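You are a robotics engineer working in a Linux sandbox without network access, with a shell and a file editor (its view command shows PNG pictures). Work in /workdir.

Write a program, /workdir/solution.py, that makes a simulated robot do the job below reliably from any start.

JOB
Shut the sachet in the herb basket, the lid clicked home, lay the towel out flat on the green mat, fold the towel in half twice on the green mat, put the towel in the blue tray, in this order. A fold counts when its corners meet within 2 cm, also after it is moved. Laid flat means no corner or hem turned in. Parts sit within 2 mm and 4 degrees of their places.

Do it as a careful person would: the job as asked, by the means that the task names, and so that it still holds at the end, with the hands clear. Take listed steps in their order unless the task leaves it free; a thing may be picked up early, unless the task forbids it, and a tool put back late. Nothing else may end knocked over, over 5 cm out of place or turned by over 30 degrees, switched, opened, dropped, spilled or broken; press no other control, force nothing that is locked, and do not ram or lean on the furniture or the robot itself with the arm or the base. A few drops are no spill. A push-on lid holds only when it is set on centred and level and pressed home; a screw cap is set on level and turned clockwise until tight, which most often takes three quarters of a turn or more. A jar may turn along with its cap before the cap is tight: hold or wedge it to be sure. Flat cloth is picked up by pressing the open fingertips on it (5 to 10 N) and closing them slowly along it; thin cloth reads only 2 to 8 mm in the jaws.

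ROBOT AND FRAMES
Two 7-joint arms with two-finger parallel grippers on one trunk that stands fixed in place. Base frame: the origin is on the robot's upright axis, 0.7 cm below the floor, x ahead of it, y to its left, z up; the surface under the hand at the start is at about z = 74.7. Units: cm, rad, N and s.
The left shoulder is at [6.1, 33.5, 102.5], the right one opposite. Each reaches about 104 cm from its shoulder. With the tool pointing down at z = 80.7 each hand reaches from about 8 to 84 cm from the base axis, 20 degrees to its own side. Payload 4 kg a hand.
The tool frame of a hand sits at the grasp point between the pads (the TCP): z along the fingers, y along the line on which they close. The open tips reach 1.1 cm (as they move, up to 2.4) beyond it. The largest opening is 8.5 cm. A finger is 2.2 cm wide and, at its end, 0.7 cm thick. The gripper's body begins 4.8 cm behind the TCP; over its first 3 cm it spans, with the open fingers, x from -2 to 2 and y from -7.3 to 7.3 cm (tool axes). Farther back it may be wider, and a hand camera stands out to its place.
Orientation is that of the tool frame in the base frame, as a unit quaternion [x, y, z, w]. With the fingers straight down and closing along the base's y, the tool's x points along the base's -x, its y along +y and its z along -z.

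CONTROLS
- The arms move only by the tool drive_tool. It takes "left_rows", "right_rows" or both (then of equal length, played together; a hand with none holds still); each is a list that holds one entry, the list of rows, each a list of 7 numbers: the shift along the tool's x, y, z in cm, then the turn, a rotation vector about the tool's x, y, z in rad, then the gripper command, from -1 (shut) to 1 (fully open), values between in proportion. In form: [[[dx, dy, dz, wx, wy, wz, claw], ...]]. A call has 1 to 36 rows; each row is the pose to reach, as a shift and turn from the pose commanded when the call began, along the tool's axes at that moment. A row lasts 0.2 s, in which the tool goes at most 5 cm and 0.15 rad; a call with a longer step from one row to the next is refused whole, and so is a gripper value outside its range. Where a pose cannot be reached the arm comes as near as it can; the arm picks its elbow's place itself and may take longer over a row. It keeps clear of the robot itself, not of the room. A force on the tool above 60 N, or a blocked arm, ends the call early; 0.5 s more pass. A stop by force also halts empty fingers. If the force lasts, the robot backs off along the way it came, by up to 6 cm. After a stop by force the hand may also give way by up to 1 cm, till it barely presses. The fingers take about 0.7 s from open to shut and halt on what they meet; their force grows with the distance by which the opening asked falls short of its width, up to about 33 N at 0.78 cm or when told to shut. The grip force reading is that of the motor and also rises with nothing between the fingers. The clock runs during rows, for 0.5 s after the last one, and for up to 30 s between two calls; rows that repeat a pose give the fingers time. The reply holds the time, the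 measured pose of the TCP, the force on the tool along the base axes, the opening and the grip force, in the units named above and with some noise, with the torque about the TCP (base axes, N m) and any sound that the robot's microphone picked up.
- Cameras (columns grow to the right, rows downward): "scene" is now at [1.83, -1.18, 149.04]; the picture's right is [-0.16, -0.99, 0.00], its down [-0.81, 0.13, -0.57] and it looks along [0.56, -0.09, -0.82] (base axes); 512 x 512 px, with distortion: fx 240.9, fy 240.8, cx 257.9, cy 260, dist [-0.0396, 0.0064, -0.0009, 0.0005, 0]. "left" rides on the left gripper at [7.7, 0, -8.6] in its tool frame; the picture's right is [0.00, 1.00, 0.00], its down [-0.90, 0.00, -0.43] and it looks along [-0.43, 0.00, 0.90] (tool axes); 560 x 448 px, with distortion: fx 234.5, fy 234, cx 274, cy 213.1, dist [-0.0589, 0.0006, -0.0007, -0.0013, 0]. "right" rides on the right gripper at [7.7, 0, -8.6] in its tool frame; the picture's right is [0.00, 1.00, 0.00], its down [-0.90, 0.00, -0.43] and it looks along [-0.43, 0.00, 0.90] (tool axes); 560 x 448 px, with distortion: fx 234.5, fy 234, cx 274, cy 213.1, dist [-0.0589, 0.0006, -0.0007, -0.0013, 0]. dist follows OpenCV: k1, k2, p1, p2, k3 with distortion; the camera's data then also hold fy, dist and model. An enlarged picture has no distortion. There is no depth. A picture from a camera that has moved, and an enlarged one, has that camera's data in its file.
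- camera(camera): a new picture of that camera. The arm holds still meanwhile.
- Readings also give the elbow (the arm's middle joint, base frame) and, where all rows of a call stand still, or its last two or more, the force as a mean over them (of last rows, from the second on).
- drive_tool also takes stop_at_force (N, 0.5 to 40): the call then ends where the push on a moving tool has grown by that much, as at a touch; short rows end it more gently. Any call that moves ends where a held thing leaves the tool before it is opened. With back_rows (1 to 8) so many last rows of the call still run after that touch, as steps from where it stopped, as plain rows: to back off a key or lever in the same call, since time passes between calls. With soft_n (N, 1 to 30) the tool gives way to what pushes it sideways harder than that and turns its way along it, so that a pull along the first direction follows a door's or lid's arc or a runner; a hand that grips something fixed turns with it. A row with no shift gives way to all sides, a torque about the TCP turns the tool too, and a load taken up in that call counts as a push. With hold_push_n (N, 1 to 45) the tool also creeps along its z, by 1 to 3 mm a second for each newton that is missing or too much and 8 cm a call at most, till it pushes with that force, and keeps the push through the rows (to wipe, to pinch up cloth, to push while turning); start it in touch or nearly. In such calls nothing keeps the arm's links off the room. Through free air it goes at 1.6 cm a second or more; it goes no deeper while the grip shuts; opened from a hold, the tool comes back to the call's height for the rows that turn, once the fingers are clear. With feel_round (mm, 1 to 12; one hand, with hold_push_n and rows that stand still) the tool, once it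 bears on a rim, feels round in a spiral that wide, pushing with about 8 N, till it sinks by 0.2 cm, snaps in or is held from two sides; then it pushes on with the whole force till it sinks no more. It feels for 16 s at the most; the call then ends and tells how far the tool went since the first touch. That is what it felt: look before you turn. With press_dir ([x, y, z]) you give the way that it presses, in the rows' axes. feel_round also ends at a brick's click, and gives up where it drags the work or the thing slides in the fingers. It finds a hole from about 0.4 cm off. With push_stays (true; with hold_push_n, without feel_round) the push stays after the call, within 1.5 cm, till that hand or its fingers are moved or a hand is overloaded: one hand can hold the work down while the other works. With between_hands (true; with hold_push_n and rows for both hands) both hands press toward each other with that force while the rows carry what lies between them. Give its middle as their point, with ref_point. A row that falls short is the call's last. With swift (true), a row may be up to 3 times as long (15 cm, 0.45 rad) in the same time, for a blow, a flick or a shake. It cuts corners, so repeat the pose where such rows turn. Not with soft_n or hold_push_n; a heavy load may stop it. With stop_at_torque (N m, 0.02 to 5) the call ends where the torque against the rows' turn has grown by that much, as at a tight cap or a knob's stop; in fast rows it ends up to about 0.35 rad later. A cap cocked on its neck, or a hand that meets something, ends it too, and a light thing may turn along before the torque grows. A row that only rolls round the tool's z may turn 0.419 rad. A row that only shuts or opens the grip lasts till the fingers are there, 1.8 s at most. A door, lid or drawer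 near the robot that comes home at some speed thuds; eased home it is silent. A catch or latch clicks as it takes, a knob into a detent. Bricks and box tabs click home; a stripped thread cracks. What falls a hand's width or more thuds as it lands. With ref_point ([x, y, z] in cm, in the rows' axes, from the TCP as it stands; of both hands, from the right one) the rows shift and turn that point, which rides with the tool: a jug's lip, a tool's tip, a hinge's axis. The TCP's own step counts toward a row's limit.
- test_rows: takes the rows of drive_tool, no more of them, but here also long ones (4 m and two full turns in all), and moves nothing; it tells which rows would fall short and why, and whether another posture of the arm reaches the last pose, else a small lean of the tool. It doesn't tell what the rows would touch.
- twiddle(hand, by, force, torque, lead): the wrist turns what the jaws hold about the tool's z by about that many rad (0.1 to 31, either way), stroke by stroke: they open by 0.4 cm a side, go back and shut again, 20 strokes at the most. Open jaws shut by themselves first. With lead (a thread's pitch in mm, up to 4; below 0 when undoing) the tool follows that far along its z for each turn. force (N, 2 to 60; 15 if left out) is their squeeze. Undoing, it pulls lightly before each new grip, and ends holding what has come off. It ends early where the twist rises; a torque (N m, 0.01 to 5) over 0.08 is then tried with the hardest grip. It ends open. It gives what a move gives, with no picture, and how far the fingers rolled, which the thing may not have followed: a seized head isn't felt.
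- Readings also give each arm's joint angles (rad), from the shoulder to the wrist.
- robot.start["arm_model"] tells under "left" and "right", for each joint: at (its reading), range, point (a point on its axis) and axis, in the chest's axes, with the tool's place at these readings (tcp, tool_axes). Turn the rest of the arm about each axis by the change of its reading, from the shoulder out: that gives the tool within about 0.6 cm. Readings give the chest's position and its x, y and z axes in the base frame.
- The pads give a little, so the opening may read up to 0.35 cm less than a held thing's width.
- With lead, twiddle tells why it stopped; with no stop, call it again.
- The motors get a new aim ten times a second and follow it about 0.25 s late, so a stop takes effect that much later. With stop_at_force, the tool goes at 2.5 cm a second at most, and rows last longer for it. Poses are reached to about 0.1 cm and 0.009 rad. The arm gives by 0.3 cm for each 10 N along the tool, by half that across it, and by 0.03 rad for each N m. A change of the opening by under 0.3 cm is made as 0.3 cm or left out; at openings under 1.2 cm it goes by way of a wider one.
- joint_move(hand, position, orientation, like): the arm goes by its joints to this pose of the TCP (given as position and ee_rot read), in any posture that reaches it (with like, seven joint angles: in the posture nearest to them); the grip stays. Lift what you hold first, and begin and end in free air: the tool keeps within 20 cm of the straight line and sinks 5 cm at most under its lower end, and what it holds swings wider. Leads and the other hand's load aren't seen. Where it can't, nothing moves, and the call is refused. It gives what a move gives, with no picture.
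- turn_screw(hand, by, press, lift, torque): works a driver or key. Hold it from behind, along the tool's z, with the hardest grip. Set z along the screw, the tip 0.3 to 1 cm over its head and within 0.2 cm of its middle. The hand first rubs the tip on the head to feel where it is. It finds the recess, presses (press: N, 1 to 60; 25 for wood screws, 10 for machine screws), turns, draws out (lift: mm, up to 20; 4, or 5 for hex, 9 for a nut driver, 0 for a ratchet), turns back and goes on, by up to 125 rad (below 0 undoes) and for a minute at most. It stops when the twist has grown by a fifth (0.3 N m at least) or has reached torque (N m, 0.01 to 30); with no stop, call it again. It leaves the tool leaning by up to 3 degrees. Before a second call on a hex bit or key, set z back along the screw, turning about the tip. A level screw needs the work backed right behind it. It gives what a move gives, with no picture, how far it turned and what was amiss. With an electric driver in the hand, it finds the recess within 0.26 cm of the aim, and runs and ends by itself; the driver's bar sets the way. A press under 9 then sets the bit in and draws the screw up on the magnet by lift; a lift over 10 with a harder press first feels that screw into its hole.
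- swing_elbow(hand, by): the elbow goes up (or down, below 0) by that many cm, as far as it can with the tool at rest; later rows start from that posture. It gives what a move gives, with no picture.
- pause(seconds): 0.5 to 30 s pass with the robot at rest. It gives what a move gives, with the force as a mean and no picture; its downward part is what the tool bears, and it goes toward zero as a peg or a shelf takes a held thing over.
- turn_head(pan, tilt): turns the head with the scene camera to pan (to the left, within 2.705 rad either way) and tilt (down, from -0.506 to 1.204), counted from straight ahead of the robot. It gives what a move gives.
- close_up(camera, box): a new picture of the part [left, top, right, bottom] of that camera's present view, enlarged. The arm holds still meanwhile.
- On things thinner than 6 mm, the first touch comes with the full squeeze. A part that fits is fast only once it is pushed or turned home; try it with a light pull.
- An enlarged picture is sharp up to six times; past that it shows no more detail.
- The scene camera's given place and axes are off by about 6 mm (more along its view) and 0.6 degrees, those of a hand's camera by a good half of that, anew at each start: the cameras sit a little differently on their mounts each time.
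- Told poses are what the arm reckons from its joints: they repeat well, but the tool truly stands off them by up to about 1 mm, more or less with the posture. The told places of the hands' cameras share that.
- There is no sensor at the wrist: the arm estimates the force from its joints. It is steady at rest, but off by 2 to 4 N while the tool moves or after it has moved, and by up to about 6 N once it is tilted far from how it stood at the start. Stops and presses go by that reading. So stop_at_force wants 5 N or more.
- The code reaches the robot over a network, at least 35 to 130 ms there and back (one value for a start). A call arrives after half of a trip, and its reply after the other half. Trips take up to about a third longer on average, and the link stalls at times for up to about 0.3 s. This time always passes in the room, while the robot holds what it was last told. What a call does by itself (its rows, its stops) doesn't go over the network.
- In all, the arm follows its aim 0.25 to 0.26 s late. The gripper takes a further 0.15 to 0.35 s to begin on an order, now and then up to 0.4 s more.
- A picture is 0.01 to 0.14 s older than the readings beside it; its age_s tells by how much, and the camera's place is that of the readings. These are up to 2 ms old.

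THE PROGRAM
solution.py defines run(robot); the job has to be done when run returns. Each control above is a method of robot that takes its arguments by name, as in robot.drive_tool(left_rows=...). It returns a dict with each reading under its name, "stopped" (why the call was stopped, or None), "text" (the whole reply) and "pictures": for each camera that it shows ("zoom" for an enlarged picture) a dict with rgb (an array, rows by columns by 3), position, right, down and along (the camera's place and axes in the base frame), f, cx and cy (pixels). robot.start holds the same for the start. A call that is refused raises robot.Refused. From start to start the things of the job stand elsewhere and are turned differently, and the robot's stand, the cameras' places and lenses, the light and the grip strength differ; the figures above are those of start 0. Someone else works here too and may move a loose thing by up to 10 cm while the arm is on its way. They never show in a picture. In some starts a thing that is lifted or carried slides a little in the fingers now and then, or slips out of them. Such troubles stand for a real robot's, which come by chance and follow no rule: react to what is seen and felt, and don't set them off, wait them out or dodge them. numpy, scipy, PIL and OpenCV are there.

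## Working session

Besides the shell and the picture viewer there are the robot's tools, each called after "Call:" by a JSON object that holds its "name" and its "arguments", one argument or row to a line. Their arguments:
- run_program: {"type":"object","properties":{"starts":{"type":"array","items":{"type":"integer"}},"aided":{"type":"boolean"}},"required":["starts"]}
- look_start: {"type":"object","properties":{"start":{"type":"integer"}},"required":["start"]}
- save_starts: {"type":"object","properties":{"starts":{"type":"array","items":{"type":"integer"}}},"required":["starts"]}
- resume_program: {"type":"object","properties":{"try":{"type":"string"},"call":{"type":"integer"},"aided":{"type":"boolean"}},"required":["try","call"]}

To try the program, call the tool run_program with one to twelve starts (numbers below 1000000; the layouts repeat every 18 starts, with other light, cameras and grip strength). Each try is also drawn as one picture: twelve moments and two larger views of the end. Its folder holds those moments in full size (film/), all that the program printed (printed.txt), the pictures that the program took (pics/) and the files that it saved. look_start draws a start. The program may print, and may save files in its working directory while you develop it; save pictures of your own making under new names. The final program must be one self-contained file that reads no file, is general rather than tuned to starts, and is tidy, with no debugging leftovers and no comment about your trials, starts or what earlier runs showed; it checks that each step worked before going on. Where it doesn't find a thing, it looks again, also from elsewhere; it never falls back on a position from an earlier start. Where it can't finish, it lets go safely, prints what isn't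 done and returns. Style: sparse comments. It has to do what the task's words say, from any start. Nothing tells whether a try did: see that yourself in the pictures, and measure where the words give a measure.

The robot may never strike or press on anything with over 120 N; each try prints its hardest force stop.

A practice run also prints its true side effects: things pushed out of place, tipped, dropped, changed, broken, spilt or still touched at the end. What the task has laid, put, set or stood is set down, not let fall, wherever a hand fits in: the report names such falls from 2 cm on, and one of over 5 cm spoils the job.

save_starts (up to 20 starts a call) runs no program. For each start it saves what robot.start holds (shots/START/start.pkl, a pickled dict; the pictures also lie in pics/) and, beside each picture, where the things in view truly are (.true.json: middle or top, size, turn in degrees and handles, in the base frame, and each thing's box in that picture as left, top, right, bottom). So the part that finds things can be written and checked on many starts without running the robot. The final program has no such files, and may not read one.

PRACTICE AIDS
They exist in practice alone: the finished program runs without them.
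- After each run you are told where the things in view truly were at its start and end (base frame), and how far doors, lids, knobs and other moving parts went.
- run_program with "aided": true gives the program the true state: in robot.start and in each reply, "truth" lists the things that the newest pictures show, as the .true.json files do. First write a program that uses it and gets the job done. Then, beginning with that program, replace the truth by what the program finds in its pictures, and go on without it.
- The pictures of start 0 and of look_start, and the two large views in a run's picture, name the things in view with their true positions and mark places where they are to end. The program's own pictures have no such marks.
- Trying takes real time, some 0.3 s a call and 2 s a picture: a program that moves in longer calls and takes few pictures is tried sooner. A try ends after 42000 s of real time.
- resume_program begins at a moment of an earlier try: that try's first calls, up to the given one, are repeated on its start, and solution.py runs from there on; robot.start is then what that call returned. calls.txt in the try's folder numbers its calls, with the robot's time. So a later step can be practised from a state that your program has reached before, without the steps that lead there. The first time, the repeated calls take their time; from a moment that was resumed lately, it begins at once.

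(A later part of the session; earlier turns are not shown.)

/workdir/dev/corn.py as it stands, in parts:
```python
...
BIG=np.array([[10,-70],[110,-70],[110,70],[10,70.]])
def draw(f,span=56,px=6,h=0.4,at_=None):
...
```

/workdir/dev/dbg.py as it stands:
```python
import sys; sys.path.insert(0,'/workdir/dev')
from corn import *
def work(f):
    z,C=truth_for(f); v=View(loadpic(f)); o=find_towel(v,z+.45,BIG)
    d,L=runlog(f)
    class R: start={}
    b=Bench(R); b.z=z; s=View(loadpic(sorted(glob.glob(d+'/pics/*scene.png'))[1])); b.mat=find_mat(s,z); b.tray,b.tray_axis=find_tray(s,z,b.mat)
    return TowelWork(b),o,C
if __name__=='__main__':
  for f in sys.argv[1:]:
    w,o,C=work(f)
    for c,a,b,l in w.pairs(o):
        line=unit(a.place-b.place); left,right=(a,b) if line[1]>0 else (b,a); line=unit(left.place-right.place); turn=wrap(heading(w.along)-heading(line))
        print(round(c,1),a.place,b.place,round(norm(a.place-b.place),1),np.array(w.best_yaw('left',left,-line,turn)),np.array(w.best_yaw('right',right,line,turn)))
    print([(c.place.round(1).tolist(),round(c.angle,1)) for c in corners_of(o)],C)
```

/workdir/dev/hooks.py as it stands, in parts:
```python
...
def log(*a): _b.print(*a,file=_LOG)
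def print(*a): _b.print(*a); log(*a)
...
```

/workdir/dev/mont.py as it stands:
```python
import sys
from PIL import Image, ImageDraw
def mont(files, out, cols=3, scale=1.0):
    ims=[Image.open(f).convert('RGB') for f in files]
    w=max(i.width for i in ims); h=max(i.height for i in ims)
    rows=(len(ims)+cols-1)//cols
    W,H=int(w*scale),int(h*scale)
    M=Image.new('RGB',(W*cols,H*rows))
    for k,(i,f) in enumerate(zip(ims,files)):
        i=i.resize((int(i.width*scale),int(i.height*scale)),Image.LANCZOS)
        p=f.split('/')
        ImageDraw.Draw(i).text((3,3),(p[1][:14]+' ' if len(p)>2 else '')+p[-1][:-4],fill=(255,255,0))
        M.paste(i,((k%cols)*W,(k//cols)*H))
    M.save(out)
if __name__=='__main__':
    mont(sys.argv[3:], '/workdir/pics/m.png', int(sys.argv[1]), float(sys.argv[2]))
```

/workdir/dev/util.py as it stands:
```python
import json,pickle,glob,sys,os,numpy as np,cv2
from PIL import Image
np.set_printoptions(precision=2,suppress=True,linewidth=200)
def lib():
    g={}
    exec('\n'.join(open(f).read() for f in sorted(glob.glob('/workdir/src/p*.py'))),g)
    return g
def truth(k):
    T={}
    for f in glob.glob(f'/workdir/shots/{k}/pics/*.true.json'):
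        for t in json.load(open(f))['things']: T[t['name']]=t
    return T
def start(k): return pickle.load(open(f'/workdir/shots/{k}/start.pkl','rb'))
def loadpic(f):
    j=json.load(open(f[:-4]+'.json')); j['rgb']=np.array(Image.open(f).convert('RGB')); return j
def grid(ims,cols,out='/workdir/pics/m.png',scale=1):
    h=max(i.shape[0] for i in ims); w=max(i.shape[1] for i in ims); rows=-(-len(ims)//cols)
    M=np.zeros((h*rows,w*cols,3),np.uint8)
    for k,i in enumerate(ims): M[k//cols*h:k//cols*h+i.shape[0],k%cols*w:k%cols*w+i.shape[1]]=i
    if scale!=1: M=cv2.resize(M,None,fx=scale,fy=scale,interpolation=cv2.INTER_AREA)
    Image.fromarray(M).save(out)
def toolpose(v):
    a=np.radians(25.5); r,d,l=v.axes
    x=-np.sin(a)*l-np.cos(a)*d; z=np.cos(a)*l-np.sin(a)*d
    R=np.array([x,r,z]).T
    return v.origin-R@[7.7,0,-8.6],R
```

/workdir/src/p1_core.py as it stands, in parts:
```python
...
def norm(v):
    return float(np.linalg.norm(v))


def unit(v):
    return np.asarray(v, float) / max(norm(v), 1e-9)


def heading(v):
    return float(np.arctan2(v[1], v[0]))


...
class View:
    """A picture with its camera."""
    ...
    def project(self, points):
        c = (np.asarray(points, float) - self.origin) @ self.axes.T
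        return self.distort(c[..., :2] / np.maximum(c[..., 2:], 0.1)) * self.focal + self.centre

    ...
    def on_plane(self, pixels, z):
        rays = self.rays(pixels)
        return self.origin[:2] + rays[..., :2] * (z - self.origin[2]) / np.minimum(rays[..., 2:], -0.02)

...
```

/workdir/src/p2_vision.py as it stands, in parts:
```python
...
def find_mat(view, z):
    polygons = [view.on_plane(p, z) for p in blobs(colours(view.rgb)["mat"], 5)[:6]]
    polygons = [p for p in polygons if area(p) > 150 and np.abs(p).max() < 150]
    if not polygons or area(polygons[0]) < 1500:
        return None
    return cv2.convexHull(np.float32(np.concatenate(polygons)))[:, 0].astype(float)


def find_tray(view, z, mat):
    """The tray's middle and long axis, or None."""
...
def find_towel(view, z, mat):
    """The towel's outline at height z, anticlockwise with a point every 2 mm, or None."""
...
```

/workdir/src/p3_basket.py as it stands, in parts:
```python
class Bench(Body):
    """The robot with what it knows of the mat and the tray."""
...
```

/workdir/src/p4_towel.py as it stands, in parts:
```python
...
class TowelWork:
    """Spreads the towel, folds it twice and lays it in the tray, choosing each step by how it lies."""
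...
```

View /workdir/pics/m.png

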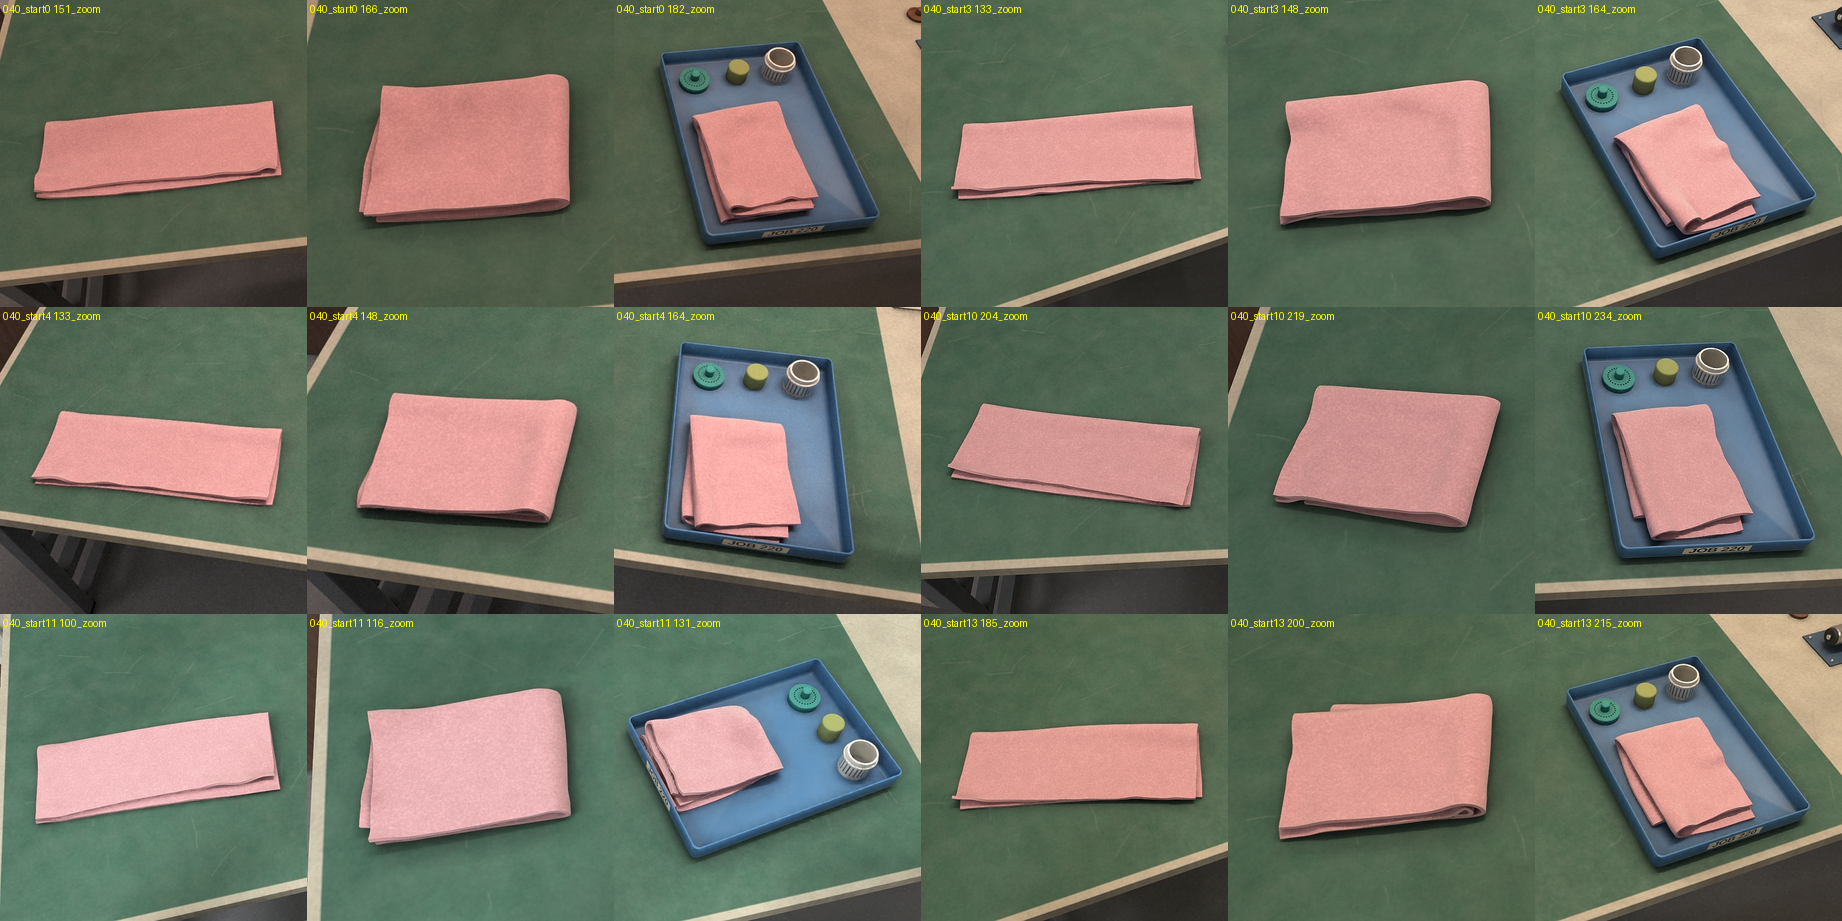

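```bash
cd /workdir && for s in 3 0 15; do echo "== $s"; sed -n '/>> F1/,/>> F2/p' runs/040_start$s/log.txt | grep -v close_up | cut -c1-170; done
```

```text
== 3
>> F1 (0.9 0.6 2.0)(-0.4 1.1 0.8) top 2.3 [41.08 15.48]
>> take l:c3+0.3
#109 t=238.8 | L [36.87, -7.78, 84.29] F[0.8, -0.1, 2.4] o=4.93 g=0.0
#110 camera left ([[43.4, 32.0, 73.6], [44.4, 32.5, 75.6], [42.6, -6.5, 74.4], [42.9, -7.6, 73.6]], 0.52, 75.6)
corner left 3 err [-0.15 -0.05] prior [ 0.05 -0.25] h 0.3 flaw 0.6 tips [36.87 -7.78 82.2 ]
#111 t=240.4 | L [48.25, -6.42, 78.2] F[0.3, -1.6, 1.5] o=5.39 g=0.0
#112 t=242.8 | L [48.28, -6.54, 75.7] F[0.1, -0.3, 4.2] o=5.45 g=0.2 stopped in row 8 (left hand): FORCE
#113 t=245.4 | L [48.24, -5.12, 76.03] F[-0.9, 0.7, 3.6] o=1.8 g=0.2
#114 t=247.4 | L [48.27, -5.08, 76.04] F[0.06, 0.44, 4.51] o=0.67 g=29.4
#115 t=250.2 | L [48.51, 16.77, 89.7] F[0.6, -2.0, 1.1] o=0.64 g=28.1
#116 camera left ([[43.4, 31.8, 73.6], [44.4, 32.4, 75.6], [43.3, 18.8, 89.8], [44.2, 14.1, 87.8]], 0.29, 90.5)
corner left 1 err [-1.19  0.98] prior [-1.01 -1.25] h 2.3 flaw 0.4 tips [48.5  16.17 87.35]
#117 t=252.4 | L [48.36, 32.32, 77.99] F[0.1, -0.7, 1.8] o=0.64 g=27.7
#118 t=253.8 | L [48.34, 32.35, 78.07] F[1.21, -0.47, 1.87] o=5.05 g=0.1
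#119 t=255.4 | L [48.4, 38.4, 80.6] F[1.0, -1.8, 2.9] o=5.05 g=0.1
#120 t=257.6 | L [33.01, 49.96, 104.02] F[-0.3, -1.6, 0.3] o=8.47 g=0.0
#121 camera scene ([[43.3, 31.8, 73.5], [43.6, 32.4, 74.0], [42.7, 35.1, 73.6], [42.8, 34.6, 75.1]], 0.29, 76.6)
>> F2 (0.2 0.6 0.5)(-0.9 3.2 0.1)(-0.8 2.7 1.6) max 3.4 top 3.3 [22.23 16.48]
== 0
>> F1 (0.5 0.1 0.9)(0.6 0.9 1.4) top 2.1 [40.88 15.81]
>> take l:c1+0.7
#125 t=259.6 | L [32.14, -8.28, 85.6] F[-1.5, 1.5, -0.7] o=4.9 g=0.1
#126 camera left ([[39.9, -8.1, 76.6], [39.2, -8.9, 75.2], [41.5, 30.3, 75.9], [42.0, 30.4, 76.8]], 0.51, 76.8)
corner left 1 err [-0.17 -0.14] prior [-0.7  0.2] h 0.5 flaw 0.2 tips [32.14 -8.27 83.5 ]
#127 t=261.7 | L [44.63, -8.13, 79.57] F[-0.7, -1.0, 2.5] o=5.51 g=0.0
#128 t=264.2 | L [44.64, -8.13, 77.1] F[-0.7, 1.4, 2.6] o=5.55 g=0.6 stopped in row 8 (left hand): FORCE
#129 t=266.7 | L [44.63, -6.72, 77.45] F[-0.6, -0.9, 3.4] o=1.71 g=1.0
#130 t=268.3 | L [44.65, -6.71, 77.47] F[-0.81, -0.57, 3.67] o=0.95 g=30.5
#131 t=271.0 | L [45.45, 16.88, 90.93] F[0.4, -0.3, 0.5] o=0.84 g=26.1
#132 camera left ([[41.5, 17.9, 91.4], [42.4, 13.9, 90.9], [41.5, 30.3, 75.8], [42.1, 30.3, 76.7]], 0.28, 91.4)
corner left 2 err [-0.11  0.67] prior [-0.75  0.74] h 1.1 flaw 0.7 tips [45.4  16.26 88.59]
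#133 t=273.1 | L [46.54, 28.86, 79.56] F[-1.1, -0.9, 2.7] o=0.8 g=26.1
#134 t=274.4 | L [46.53, 28.83, 79.57] F[-1.37, 0.62, 3.01] o=5.02 g=0.1
#135 t=276.0 | L [46.88, 34.85, 82.09] F[-2.2, 1.0, 1.7] o=5.02 g=0.1
#136 t=278.3 | L [32.88, 50.0, 103.97] F[-1.2, -1.6, -0.3] o=8.51 g=0.0
#137 camera scene ([[42.0, 31.9, 76.2], [41.2, 31.1, 76.9], [41.3, 30.7, 75.2], [41.7, 30.9, 75.6]], 0.27, 78.3)
>> F2 (0.4 0.2 0.4)(0.6 1.3 1.0)(-0.1 0.4 1.7) max 1.4 top 3.6 [21.64 17.08]
== 15
>> F1 (2.1 0.6 1.5)(0.7 0.6 1.0) top 2.2 [40.58 16.22]
>> take l:c3+1.1
#79 t=182.7 | L [33.85, -16.31, 84.17] F[-1.2, -0.6, 0.0] o=4.91 g=0.1
#80 camera left ([[40.8, 23.5, 73.5], [42.9, 24.1, 75.0], [40.6, -14.8, 74.3], [39.9, -15.4, 73.3]], 0.5, 75.2)
corner left 3 err [-0.12  0.08] prior [ 0.22 -1.09] h 0.3 flaw 0.3 tips [ 33.85 -16.31  82.07]
#81 t=184.9 | L [45.38, -14.16, 77.86] F[-0.4, -0.5, 1.1] o=5.53 g=0.0
#82 t=187.5 | L [45.33, -14.29, 75.46] F[-1.6, -0.3, 2.7] o=5.53 g=0.4 stopped in row 8 (left hand): FORCE
#83 t=190.1 | L [45.33, -12.86, 75.78] F[-0.6, 0.3, 4.5] o=1.68 g=0.5
#84 t=192.3 | L [45.31, -12.87, 75.78] F[-0.62, -0.16, 3.72] o=0.71 g=26.7
#85 t=195.1 | L [46.08, 7.8, 89.35] F[0.4, 1.3, 1.0] o=0.68 g=25.2
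#86 camera left ([[40.8, 23.5, 73.5], [42.9, 24.1, 75.0], [41.6, 9.0, 90.0], [41.4, 5.3, 87.4]], 0.28, 90.2)
corner left 0 err [ 0.09 -0.96] prior [ 0.46 -1.  ] h 0.5 flaw 2.8 tips [46.05  7.2  87.01]
#87 t=197.3 | L [45.97, 18.24, 77.83] F[0.9, -1.9, 2.3] o=0.65 g=24.9
#88 t=199.2 | L [45.97, 18.2, 77.84] F[0.44, -1.92, 1.39] o=5.0 g=0.0
#89 t=200.8 | L [46.2, 24.28, 80.41] F[-0.1, -1.6, 0.0] o=5.0 g=0.2
#90 t=203.5 | L [33.01, 49.94, 104.11] F[-0.9, 0.7, 0.9] o=8.52 g=0.1
#91 camera scene ([[40.8, 23.5, 73.5], [42.5, 24.1, 74.6], [41.2, 22.0, 75.1], [40.2, 20.8, 75.3]], 0.27, 77.2)
>> F2 (1.7 0.6 1.1)(0.4 -1.5 1.6)(-0.6 -2.7 1.8) max 4.0 top 4.2 [21.34 16.71]
```

```bash
cd /workdir && F=""; for s in 3 10 0 11 15 4; do F="$F $(ls runs/040_start$s/pics/*left.png | tail -2 | tr '\n' ' ')"; done; python3 dev/mont.py 4 0.8 $F
```

```text
(no output)
```

View /workdir/pics/m.png

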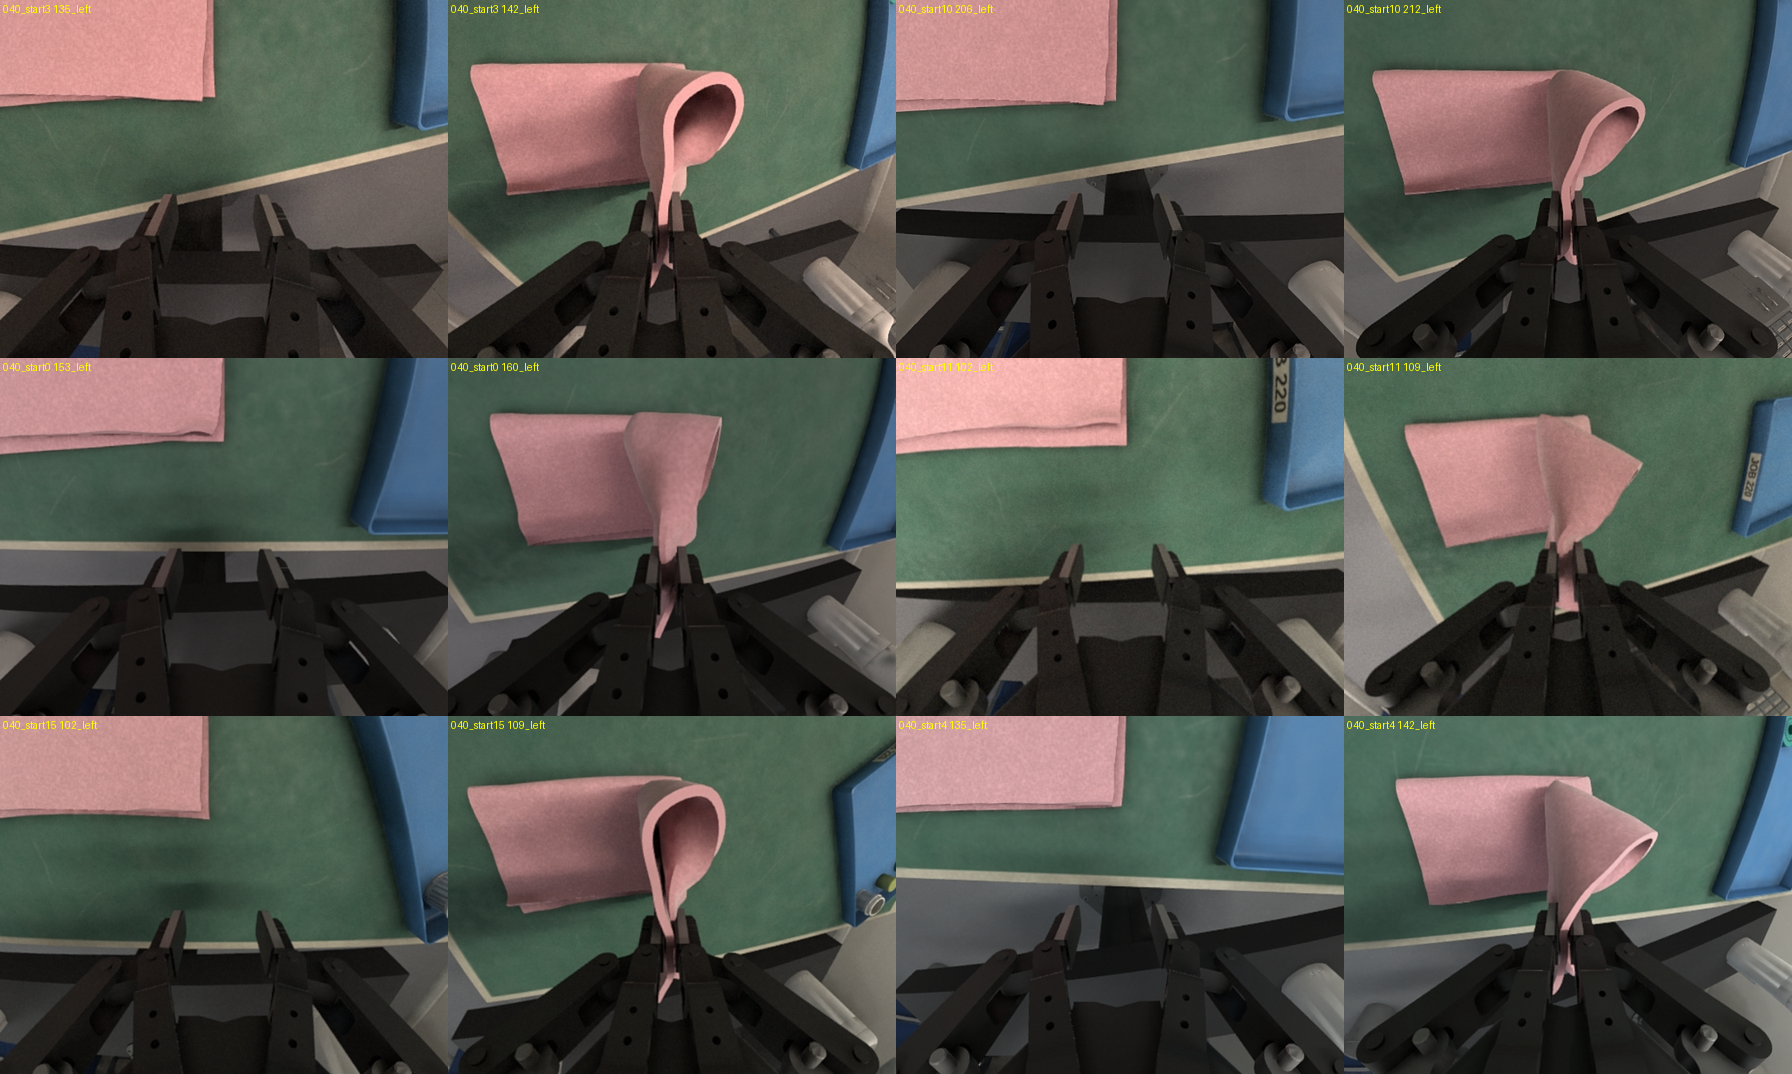

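```bash
cd /workdir && cat dev/sites.py | head -40; python3 - <<'P'
import json,glob
for s in range(18):
    f=glob.glob(f'/workdir/shots/{s}/pics/*scene*.true.json')
    if not f: print(s,'none'); continue
    d=json.load(open(f[0])); d=d if isinstance(d,list) else d.get('things',d)
    t={x['name']:x for x in d}
    print(s,[ (n[:6],[round(v) for v in t[n]['centre'][:2]],t[n].get('yaw_deg',t[n].get('turn'))) for n in t if n in('blue tray','herb basket','green mat','towel')])
print(t['blue tray'])
P
grep -h '^site' runs/040_*/log.txt
```

```text
import sys; sys.path.insert(0,'/workdir/dev')
from util import *
import time
g=lib(); globals().update({k:v for k,v in g.items() if k[0]!='_'})
for k in range(18):
    T=truth(k)
    if k==0: print(T['green mat'],T['blue tray'])
    class R: start=start(k)
    b=Bench(R)
    def rc(t):
        c=np.array((t.get('centre') or t.get('top') or t.get('middle'))[:2]); return c
    try:
        v=View(R.start['pictures']['scene']); b.mat=find_mat(v,74)
        b.tray,b.tray_axis=find_tray(v,74,b.mat)
    except Exception as e: print(k,'no tray'); continue
    t=time.time(); w=TowelWork(b)
    box=rectangle(w.site,w.out,w.SIZE[::-1])
    print(k,w.site,round(heading(w.out),1),'mat',round(min(depth_in(b.mat,p) for p in box),1),'tray',round(min(*(-depth_in(b.tray_outline(),p) for p in box),*(-depth_in(box,p) for p in b.tray_outline())),1),'reach',round(norm(box[3]-shoulder('right')[:2])),round(norm(w.site-shoulder('right')[:2])),round(norm(box[0]-shoulder('left')[:2])),round(time.time()-t,1))
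site [55. 10.] -0.1
site [51. 20.] -0.1
site [51. 24.] -0.0
site [53. 18.] -0.0
site [55. 10.] -0.1
site [55.  4.] -0.0
site [56. 10.] -0.1
site [57. 12.] -0.1
site [58. 12.] -0.2
site [54.  0.] -0.0Traceback (most recent call last):
  File "<stdin>", line 7, in <module>
KeyError: 'centre'
```

```bash
cd /workdir && cat dev/util.py; cat > dev/lay.py <<'P'
import sys; sys.path.insert(0,'/workdir/dev')
from util import *
g=lib(); globals().update({k:v for k,v in g.items() if k[0]!='_'})
def rc(t): return np.array((t.get('centre') or t.get('top') or t.get('middle')))
def bench_of(k):
    T=truth(k)
    class R: start=start(k)
    b=Bench(R); v=View(R.start['pictures']['scene']); b.mat=find_mat(v,74)
    r=find_tray(v,74,b.mat)
    b.basket=rc(T['herb basket']) if 'herb basket' in T else None
    if r is None:
        b.tray=rc(T['blue tray'])[:2]; b.tray_axis=unit(rc(T['herb sachet'])[:2]-b.tray)
    else: b.tray,b.tray_axis=r
    return b
if __name__=='__main__':
  for k in range(18):
    b=bench_of(k); w=TowelWork(b)
    ax=b.tray_axis*(1 if b.basket is None else np.sign((b.basket[:2]-b.tray)@b.tray_axis))
    print(k,'site',w.site,round(heading(w.out),1),'tray',b.tray.round(),round(np.degrees(heading(ax))),'basket',None if b.basket is None else b.basket[:2].round())
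P
python3 dev/lay.py
```

```text
import json,pickle,glob,sys,os,numpy as np,cv2
from PIL import Image
np.set_printoptions(precision=2,suppress=True,linewidth=200)
def lib():
    g={}
    exec('\n'.join(open(f).read() for f in sorted(glob.glob('/workdir/src/p*.py'))),g)
    return g
def truth(k):
    T={}
    for f in glob.glob(f'/workdir/shots/{k}/pics/*.true.json'):
        for t in json.load(open(f))['things']: T[t['name']]=t
    return T
def start(k): return pickle.load(open(f'/workdir/shots/{k}/start.pkl','rb'))
def loadpic(f):
    j=json.load(open(f[:-4]+'.json')); j['rgb']=np.array(Image.open(f).convert('RGB')); return j
def grid(ims,cols,out='/workdir/pics/m.png',scale=1):
    h=max(i.shape[0] for i in ims); w=max(i.shape[1] for i in ims); rows=-(-len(ims)//cols)
    M=np.zeros((h*rows,w*cols,3),np.uint8)
    for k,i in enumerate(ims): M[k//cols*h:k//cols*h+i.shape[0],k%cols*w:k%cols*w+i.shape[1]]=i
    if scale!=1: M=cv2.resize(M,None,fx=scale,fy=scale,interpolation=cv2.INTER_AREA)
    Image.fromarray(M).save(out)
def toolpose(v):
    a=np.radians(25.5); r,d,l=v.axes
    x=-np.sin(a)*l-np.cos(a)*d; z=np.cos(a)*l-np.sin(a)*d
    R=np.array([x,r,z]).T
    return v.origin-R@[7.7,0,-8.6],R
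0 site [55. 10.] -0.1 tray [ 48. -36.] -2 basket [ 61. -44.]
1 site [51. 20.] -0.1 tray [ 47. -25.] -168 basket [ 32. -21.]
2 site [54.  8.] -0.1 tray [ 43. -39.] -1 basket [ 56. -47.]
3 site [57. 12.] -0.1 tray [ 61. -34.] 14 basket [ 76. -38.]
4 site [58. 12.] -0.2 tray [ 48. -30.] -13 basket [ 59. -41.]
5 site [54.  0.] -0.0 tray [ 63. -48.] 85 basket [ 72. -37.]
6 site [55. 14.] -0.1 tray [ 56. -35.] -126 basket [ 41. -41.]
7 site [56. 10.] -0.1 tray [ 55. -36.] -6 basket [ 67. -46.]
8 site [54.  2.] -0.0 tray [ 55. -45.] 11 basket None
9 site [55. 10.] -0.1 tray [ 43. -36.] -3 basket [ 56. -45.]
10 site [51. 24.] -0.0 tray [ 56. -19.] 11 basket [ 70. -24.]
11 site [53. 18.] -0.0 tray [ 49. -31.] -77 basket [ 44. -47.]
12 site [55. 10.] -0.1 tray [ 44. -35.] 2 basket [ 56. -43.]
13 site [55. 10.] -0.1 tray [ 57. -36.] 10 basket None
14 site [52. 16.] -0.2 tray [ 49. -31.] 5 basket [ 61. -38.]
15 site [55.  4.] -0.0 tray [ 47. -45.] -148 basket [ 31. -44.]
16 site [56. 10.] -0.1 tray [ 60. -39.] 171 basket None
17 site [55. 10.] -0.1 tray [ 45. -35.] -5 basket [ 58. -44.]
```

```bash
cd /workdir && cat dev/corn.py dev/dry.py; ls runs | cut -c1-3 | uniq -c | tail -9 | tr '\n' ' '; grep -h '>> open \(0.9\|1.0\)' runs/040_*/log.txt | cut -c1-200
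```

```text
import sys; sys.path.insert(0,'/workdir/dev')
from util import *
import re,ast
g=lib(); globals().update({k:v for k,v in g.items() if k[0]!='_'})
def runlog(f):
    d=os.path.dirname(os.path.dirname(f)); L=open(d+'/log.txt').read()
    return d,L
def truth_for(f):
    d,L=runlog(f)
    pics=sorted(p for p in glob.glob(d+'/pics/*.png') if '/000_' not in p)
    lines=[l for l in L.split('\n') if re.match(r'#\d+ (camera|close_up)',l)]
    l=lines[pics.index(f)]
    z=float(re.search(r'^z ([\d.]+)',L,re.M).group(1))
    return z,(np.array(ast.literal_eval(l[l.index('('):])[0]) if '(' in l else None)
BIG=np.array([[10,-70],[110,-70],[110,70],[10,70.]])
def draw(f,span=56,px=6,h=0.4,at_=None):
    z,C=truth_for(f); v=View(loadpic(f))
    o=find_towel(v,z+h,BIG)
    c=(o.min(0)+o.max(0))/2 if at_ is None else at_
    n=int(span*px); u=(np.arange(n)-n/2)/px
    G=np.stack([c[0]-u[:,None]+0*u,c[1]-u[None]+0*u[:,None],np.full((n,n),z+h)],-1)
    im=v.sample(G).copy()
    P=lambda p:(int(round((c[1]-p[1])*px+n/2)),int(round((c[0]-p[0])*px+n/2)))
    cv2.polylines(im,[np.array([P(p) for p in o])],True,(255,255,255),1)
    for k in corners_of(o):
        cv2.line(im,P(k.place),P(k.place+k.inward*2),(0,0,255),1)
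        cv2.putText(im,f'{k.flaw:.1f}',P(k.place-k.inward*2.5+[-0.5,1.5]),0,0.4,(255,255,0),1)
    if C is not None:
        for p in C: cv2.circle(im,P(v.on_plane(v.project(p),z+h)),3,(0,255,255),1)
    cv2.putText(im,f.split('/')[-3][4:]+' '+f.split('/')[-1][:3],(2,10),0,0.4,(255,255,255),1)
    return im
if __name__=='__main__':
    grid([draw(f,float(sys.argv[2]),float(sys.argv[3])) for f in sys.argv[4:]],int(sys.argv[1]))
import sys; sys.path.insert(0,'/workdir/dev')
from dbg import *
import time
class Stop(Exception): pass
def take(s,grips):
    for h,gr in grips.items(): print(' ',h,gr.corner.place,gr.edge,round(gr.yaw,2),s.sweep(h,gr)[0][4:6],end='')
    raise Stop
TowelWork.take=take
for f in sys.argv[1:]:
    w,o,C=work(f); t=time.time()
    try: w.spread(o)
    except Stop: print('',round(time.time()-t,1))
      4 032       6 033      12 034       1 035       8 036       1 037       1 038       1 039      10 040 >> open 0.95 top 2.9 area 0.96 sides [40.28 29.72 38.76 25.95] bulge [1.59 0.73 0.69 1.39] flaw [0.74 0.47 0.59 0.51] true [38.55 29.44 39.51 26.04]
>> open 1.0 top 1.5 area 1.01 sides [40.18 29.53 39.76 29.05] bulge [1.08 0.47 0.58 0.45] flaw [0.74 0.47 0.54 0.91] true [39.24 29.36 39.51 28.69]
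>> open 0.99 top 1.0 area 0.94 sides [38.64 28.85 38.96 28.  ] bulge [0.72 0.26 0.82 0.49] flaw [0.96 0.29 0.55 0.76] true [38.98 28.94 39.55 29.3 ]
>> open 1.0 top 1.1 area 0.94 sides [38.88 28.81 38.88 28.1 ] bulge [0.41 0.24 0.68 0.47] flaw [0.93 0.41 0.48 0.69] true [39.21 29.06 39.68 29.31]
>> open 1.0 top 1.1 area 0.94 sides [39.21 28.81 38.55 28.38] bulge [0.52 0.28 0.45 0.43] flaw [0.68 0.45 0.18 0.66] true [39.68 29.2  38.96 29.43]
>> open 1.0 top 0.9 area 0.96 sides [39.31 29.29 39.2  28.98] bulge [0.8  0.38 0.55 0.49] flaw [0.41 0.57 0.5  0.72] true [39.7  29.2  39.   29.32]
>> open 0.98 top 1.2 area 0.97 sides [40.03 29.07 38.35 28.5 ] bulge [1.27 0.22 0.79 0.71] flaw [0.43 0.3  0.39 0.53] true [38.73 29.1  39.86 28.53]
>> open 1.0 top 1.2 area 0.99 sides [39.13 29.06 39.65 29.21] bulge [0.48 0.11 0.52 0.2 ] flaw [0.75 0.3  0.41 0.52] true [39.9  29.1  39.01 29.42]
>> open 0.92 top 2.0 area 0.91 sides [39.23 24.68 39.37 29.15] bulge [0.57 0.43 0.58 0.22] flaw [0.56 0.33 0.51 0.6 ] true [39.6  29.41 39.36 20.41]
>> open 1.0 top 0.8 area 0.97 sides [38.95 29.33 39.45 29.06] bulge [0.59 0.21 0.58 0.35] flaw [0.87 0.41 0.42 0.55] true [39.2  29.32 39.91 29.29]
>> open 0.97 top 1.2 area 0.97 sides [39.31 29.63 39.92 28.98] bulge [0.9  0.21 0.94 1.08] flaw [0.87 0.41 0.49 0.35] true [38.65 28.62 39.63 29.28]
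>> open 0.98 top 1.7 area 0.97 sides [39.91 29.11 39.4  29.16] bulge [0.94 0.83 1.   0.29] flaw [0.75 0.41 0.55 0.62] true [39.71 29.18 38.55 28.33]
>> open 1.0 top 1.3 area 1.0 sides [39.15 29.59 39.98 30.03] bulge [0.38 0.26 0.23 0.15] flaw [0.47 0.76 0.44 0.34] true [39.68 29.24 39.09 29.34]
```

```bash
cd /workdir && cat > dev/ds.py <<'P'
import sys; sys.path.insert(0,'/workdir/dev')
from corn import *
def surveys(d):
    L=open(d+'/log.txt').read()
    pics=sorted(p for p in glob.glob(d+'/pics/*.png') if '/000_' not in p)
    lines=[l for l in L.split('\n') if re.match(r'#\d+ (camera|close_up)',l)]
    m=re.search(r'^z ([\d.]+)',L,re.M)
    for p,l in zip(pics,lines):
        if 'close_up scene (' in l:
            C,op,top=ast.literal_eval(l[l.index('('):]); yield p,float(m[1]),np.array(C),op
if __name__=='__main__':
    D=pickle.load(open('/workdir/dev/ds.pkl','rb')) if os.path.exists('/workdir/dev/ds.pkl') else {}
    for d in sys.argv[1:]:
        for p,z,C,op in surveys(d):
            if p not in D:
                v=View(loadpic(p)); o=find_towel(v,z+.45,BIG)
                if o is not None: D[p]=(o,C,v.on_plane(v.project(C),z+.45),op,z)
    pickle.dump(D,open('/workdir/dev/ds.pkl','wb')); print(len(D))
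P
python3 dev/ds.py runs/03[456]_* runs/040_*; python3 - <<'P'
import sys; sys.path.insert(0,'/workdir/dev')
from ds import *
fs=[]
for s in (0,1,3,4,10,13):
    x=[p for p,z,C,op in surveys(f'runs/040_start{s}') if 0.33<op<0.93 and min(norm(a-b) for a,b in itertools.combinations(C,2))>3][:7]
    fs+=x+[x[-1]]*(7-len(x))
grid([draw(f,58,4.6) for f in fs],7)
P
```

```text
251
```

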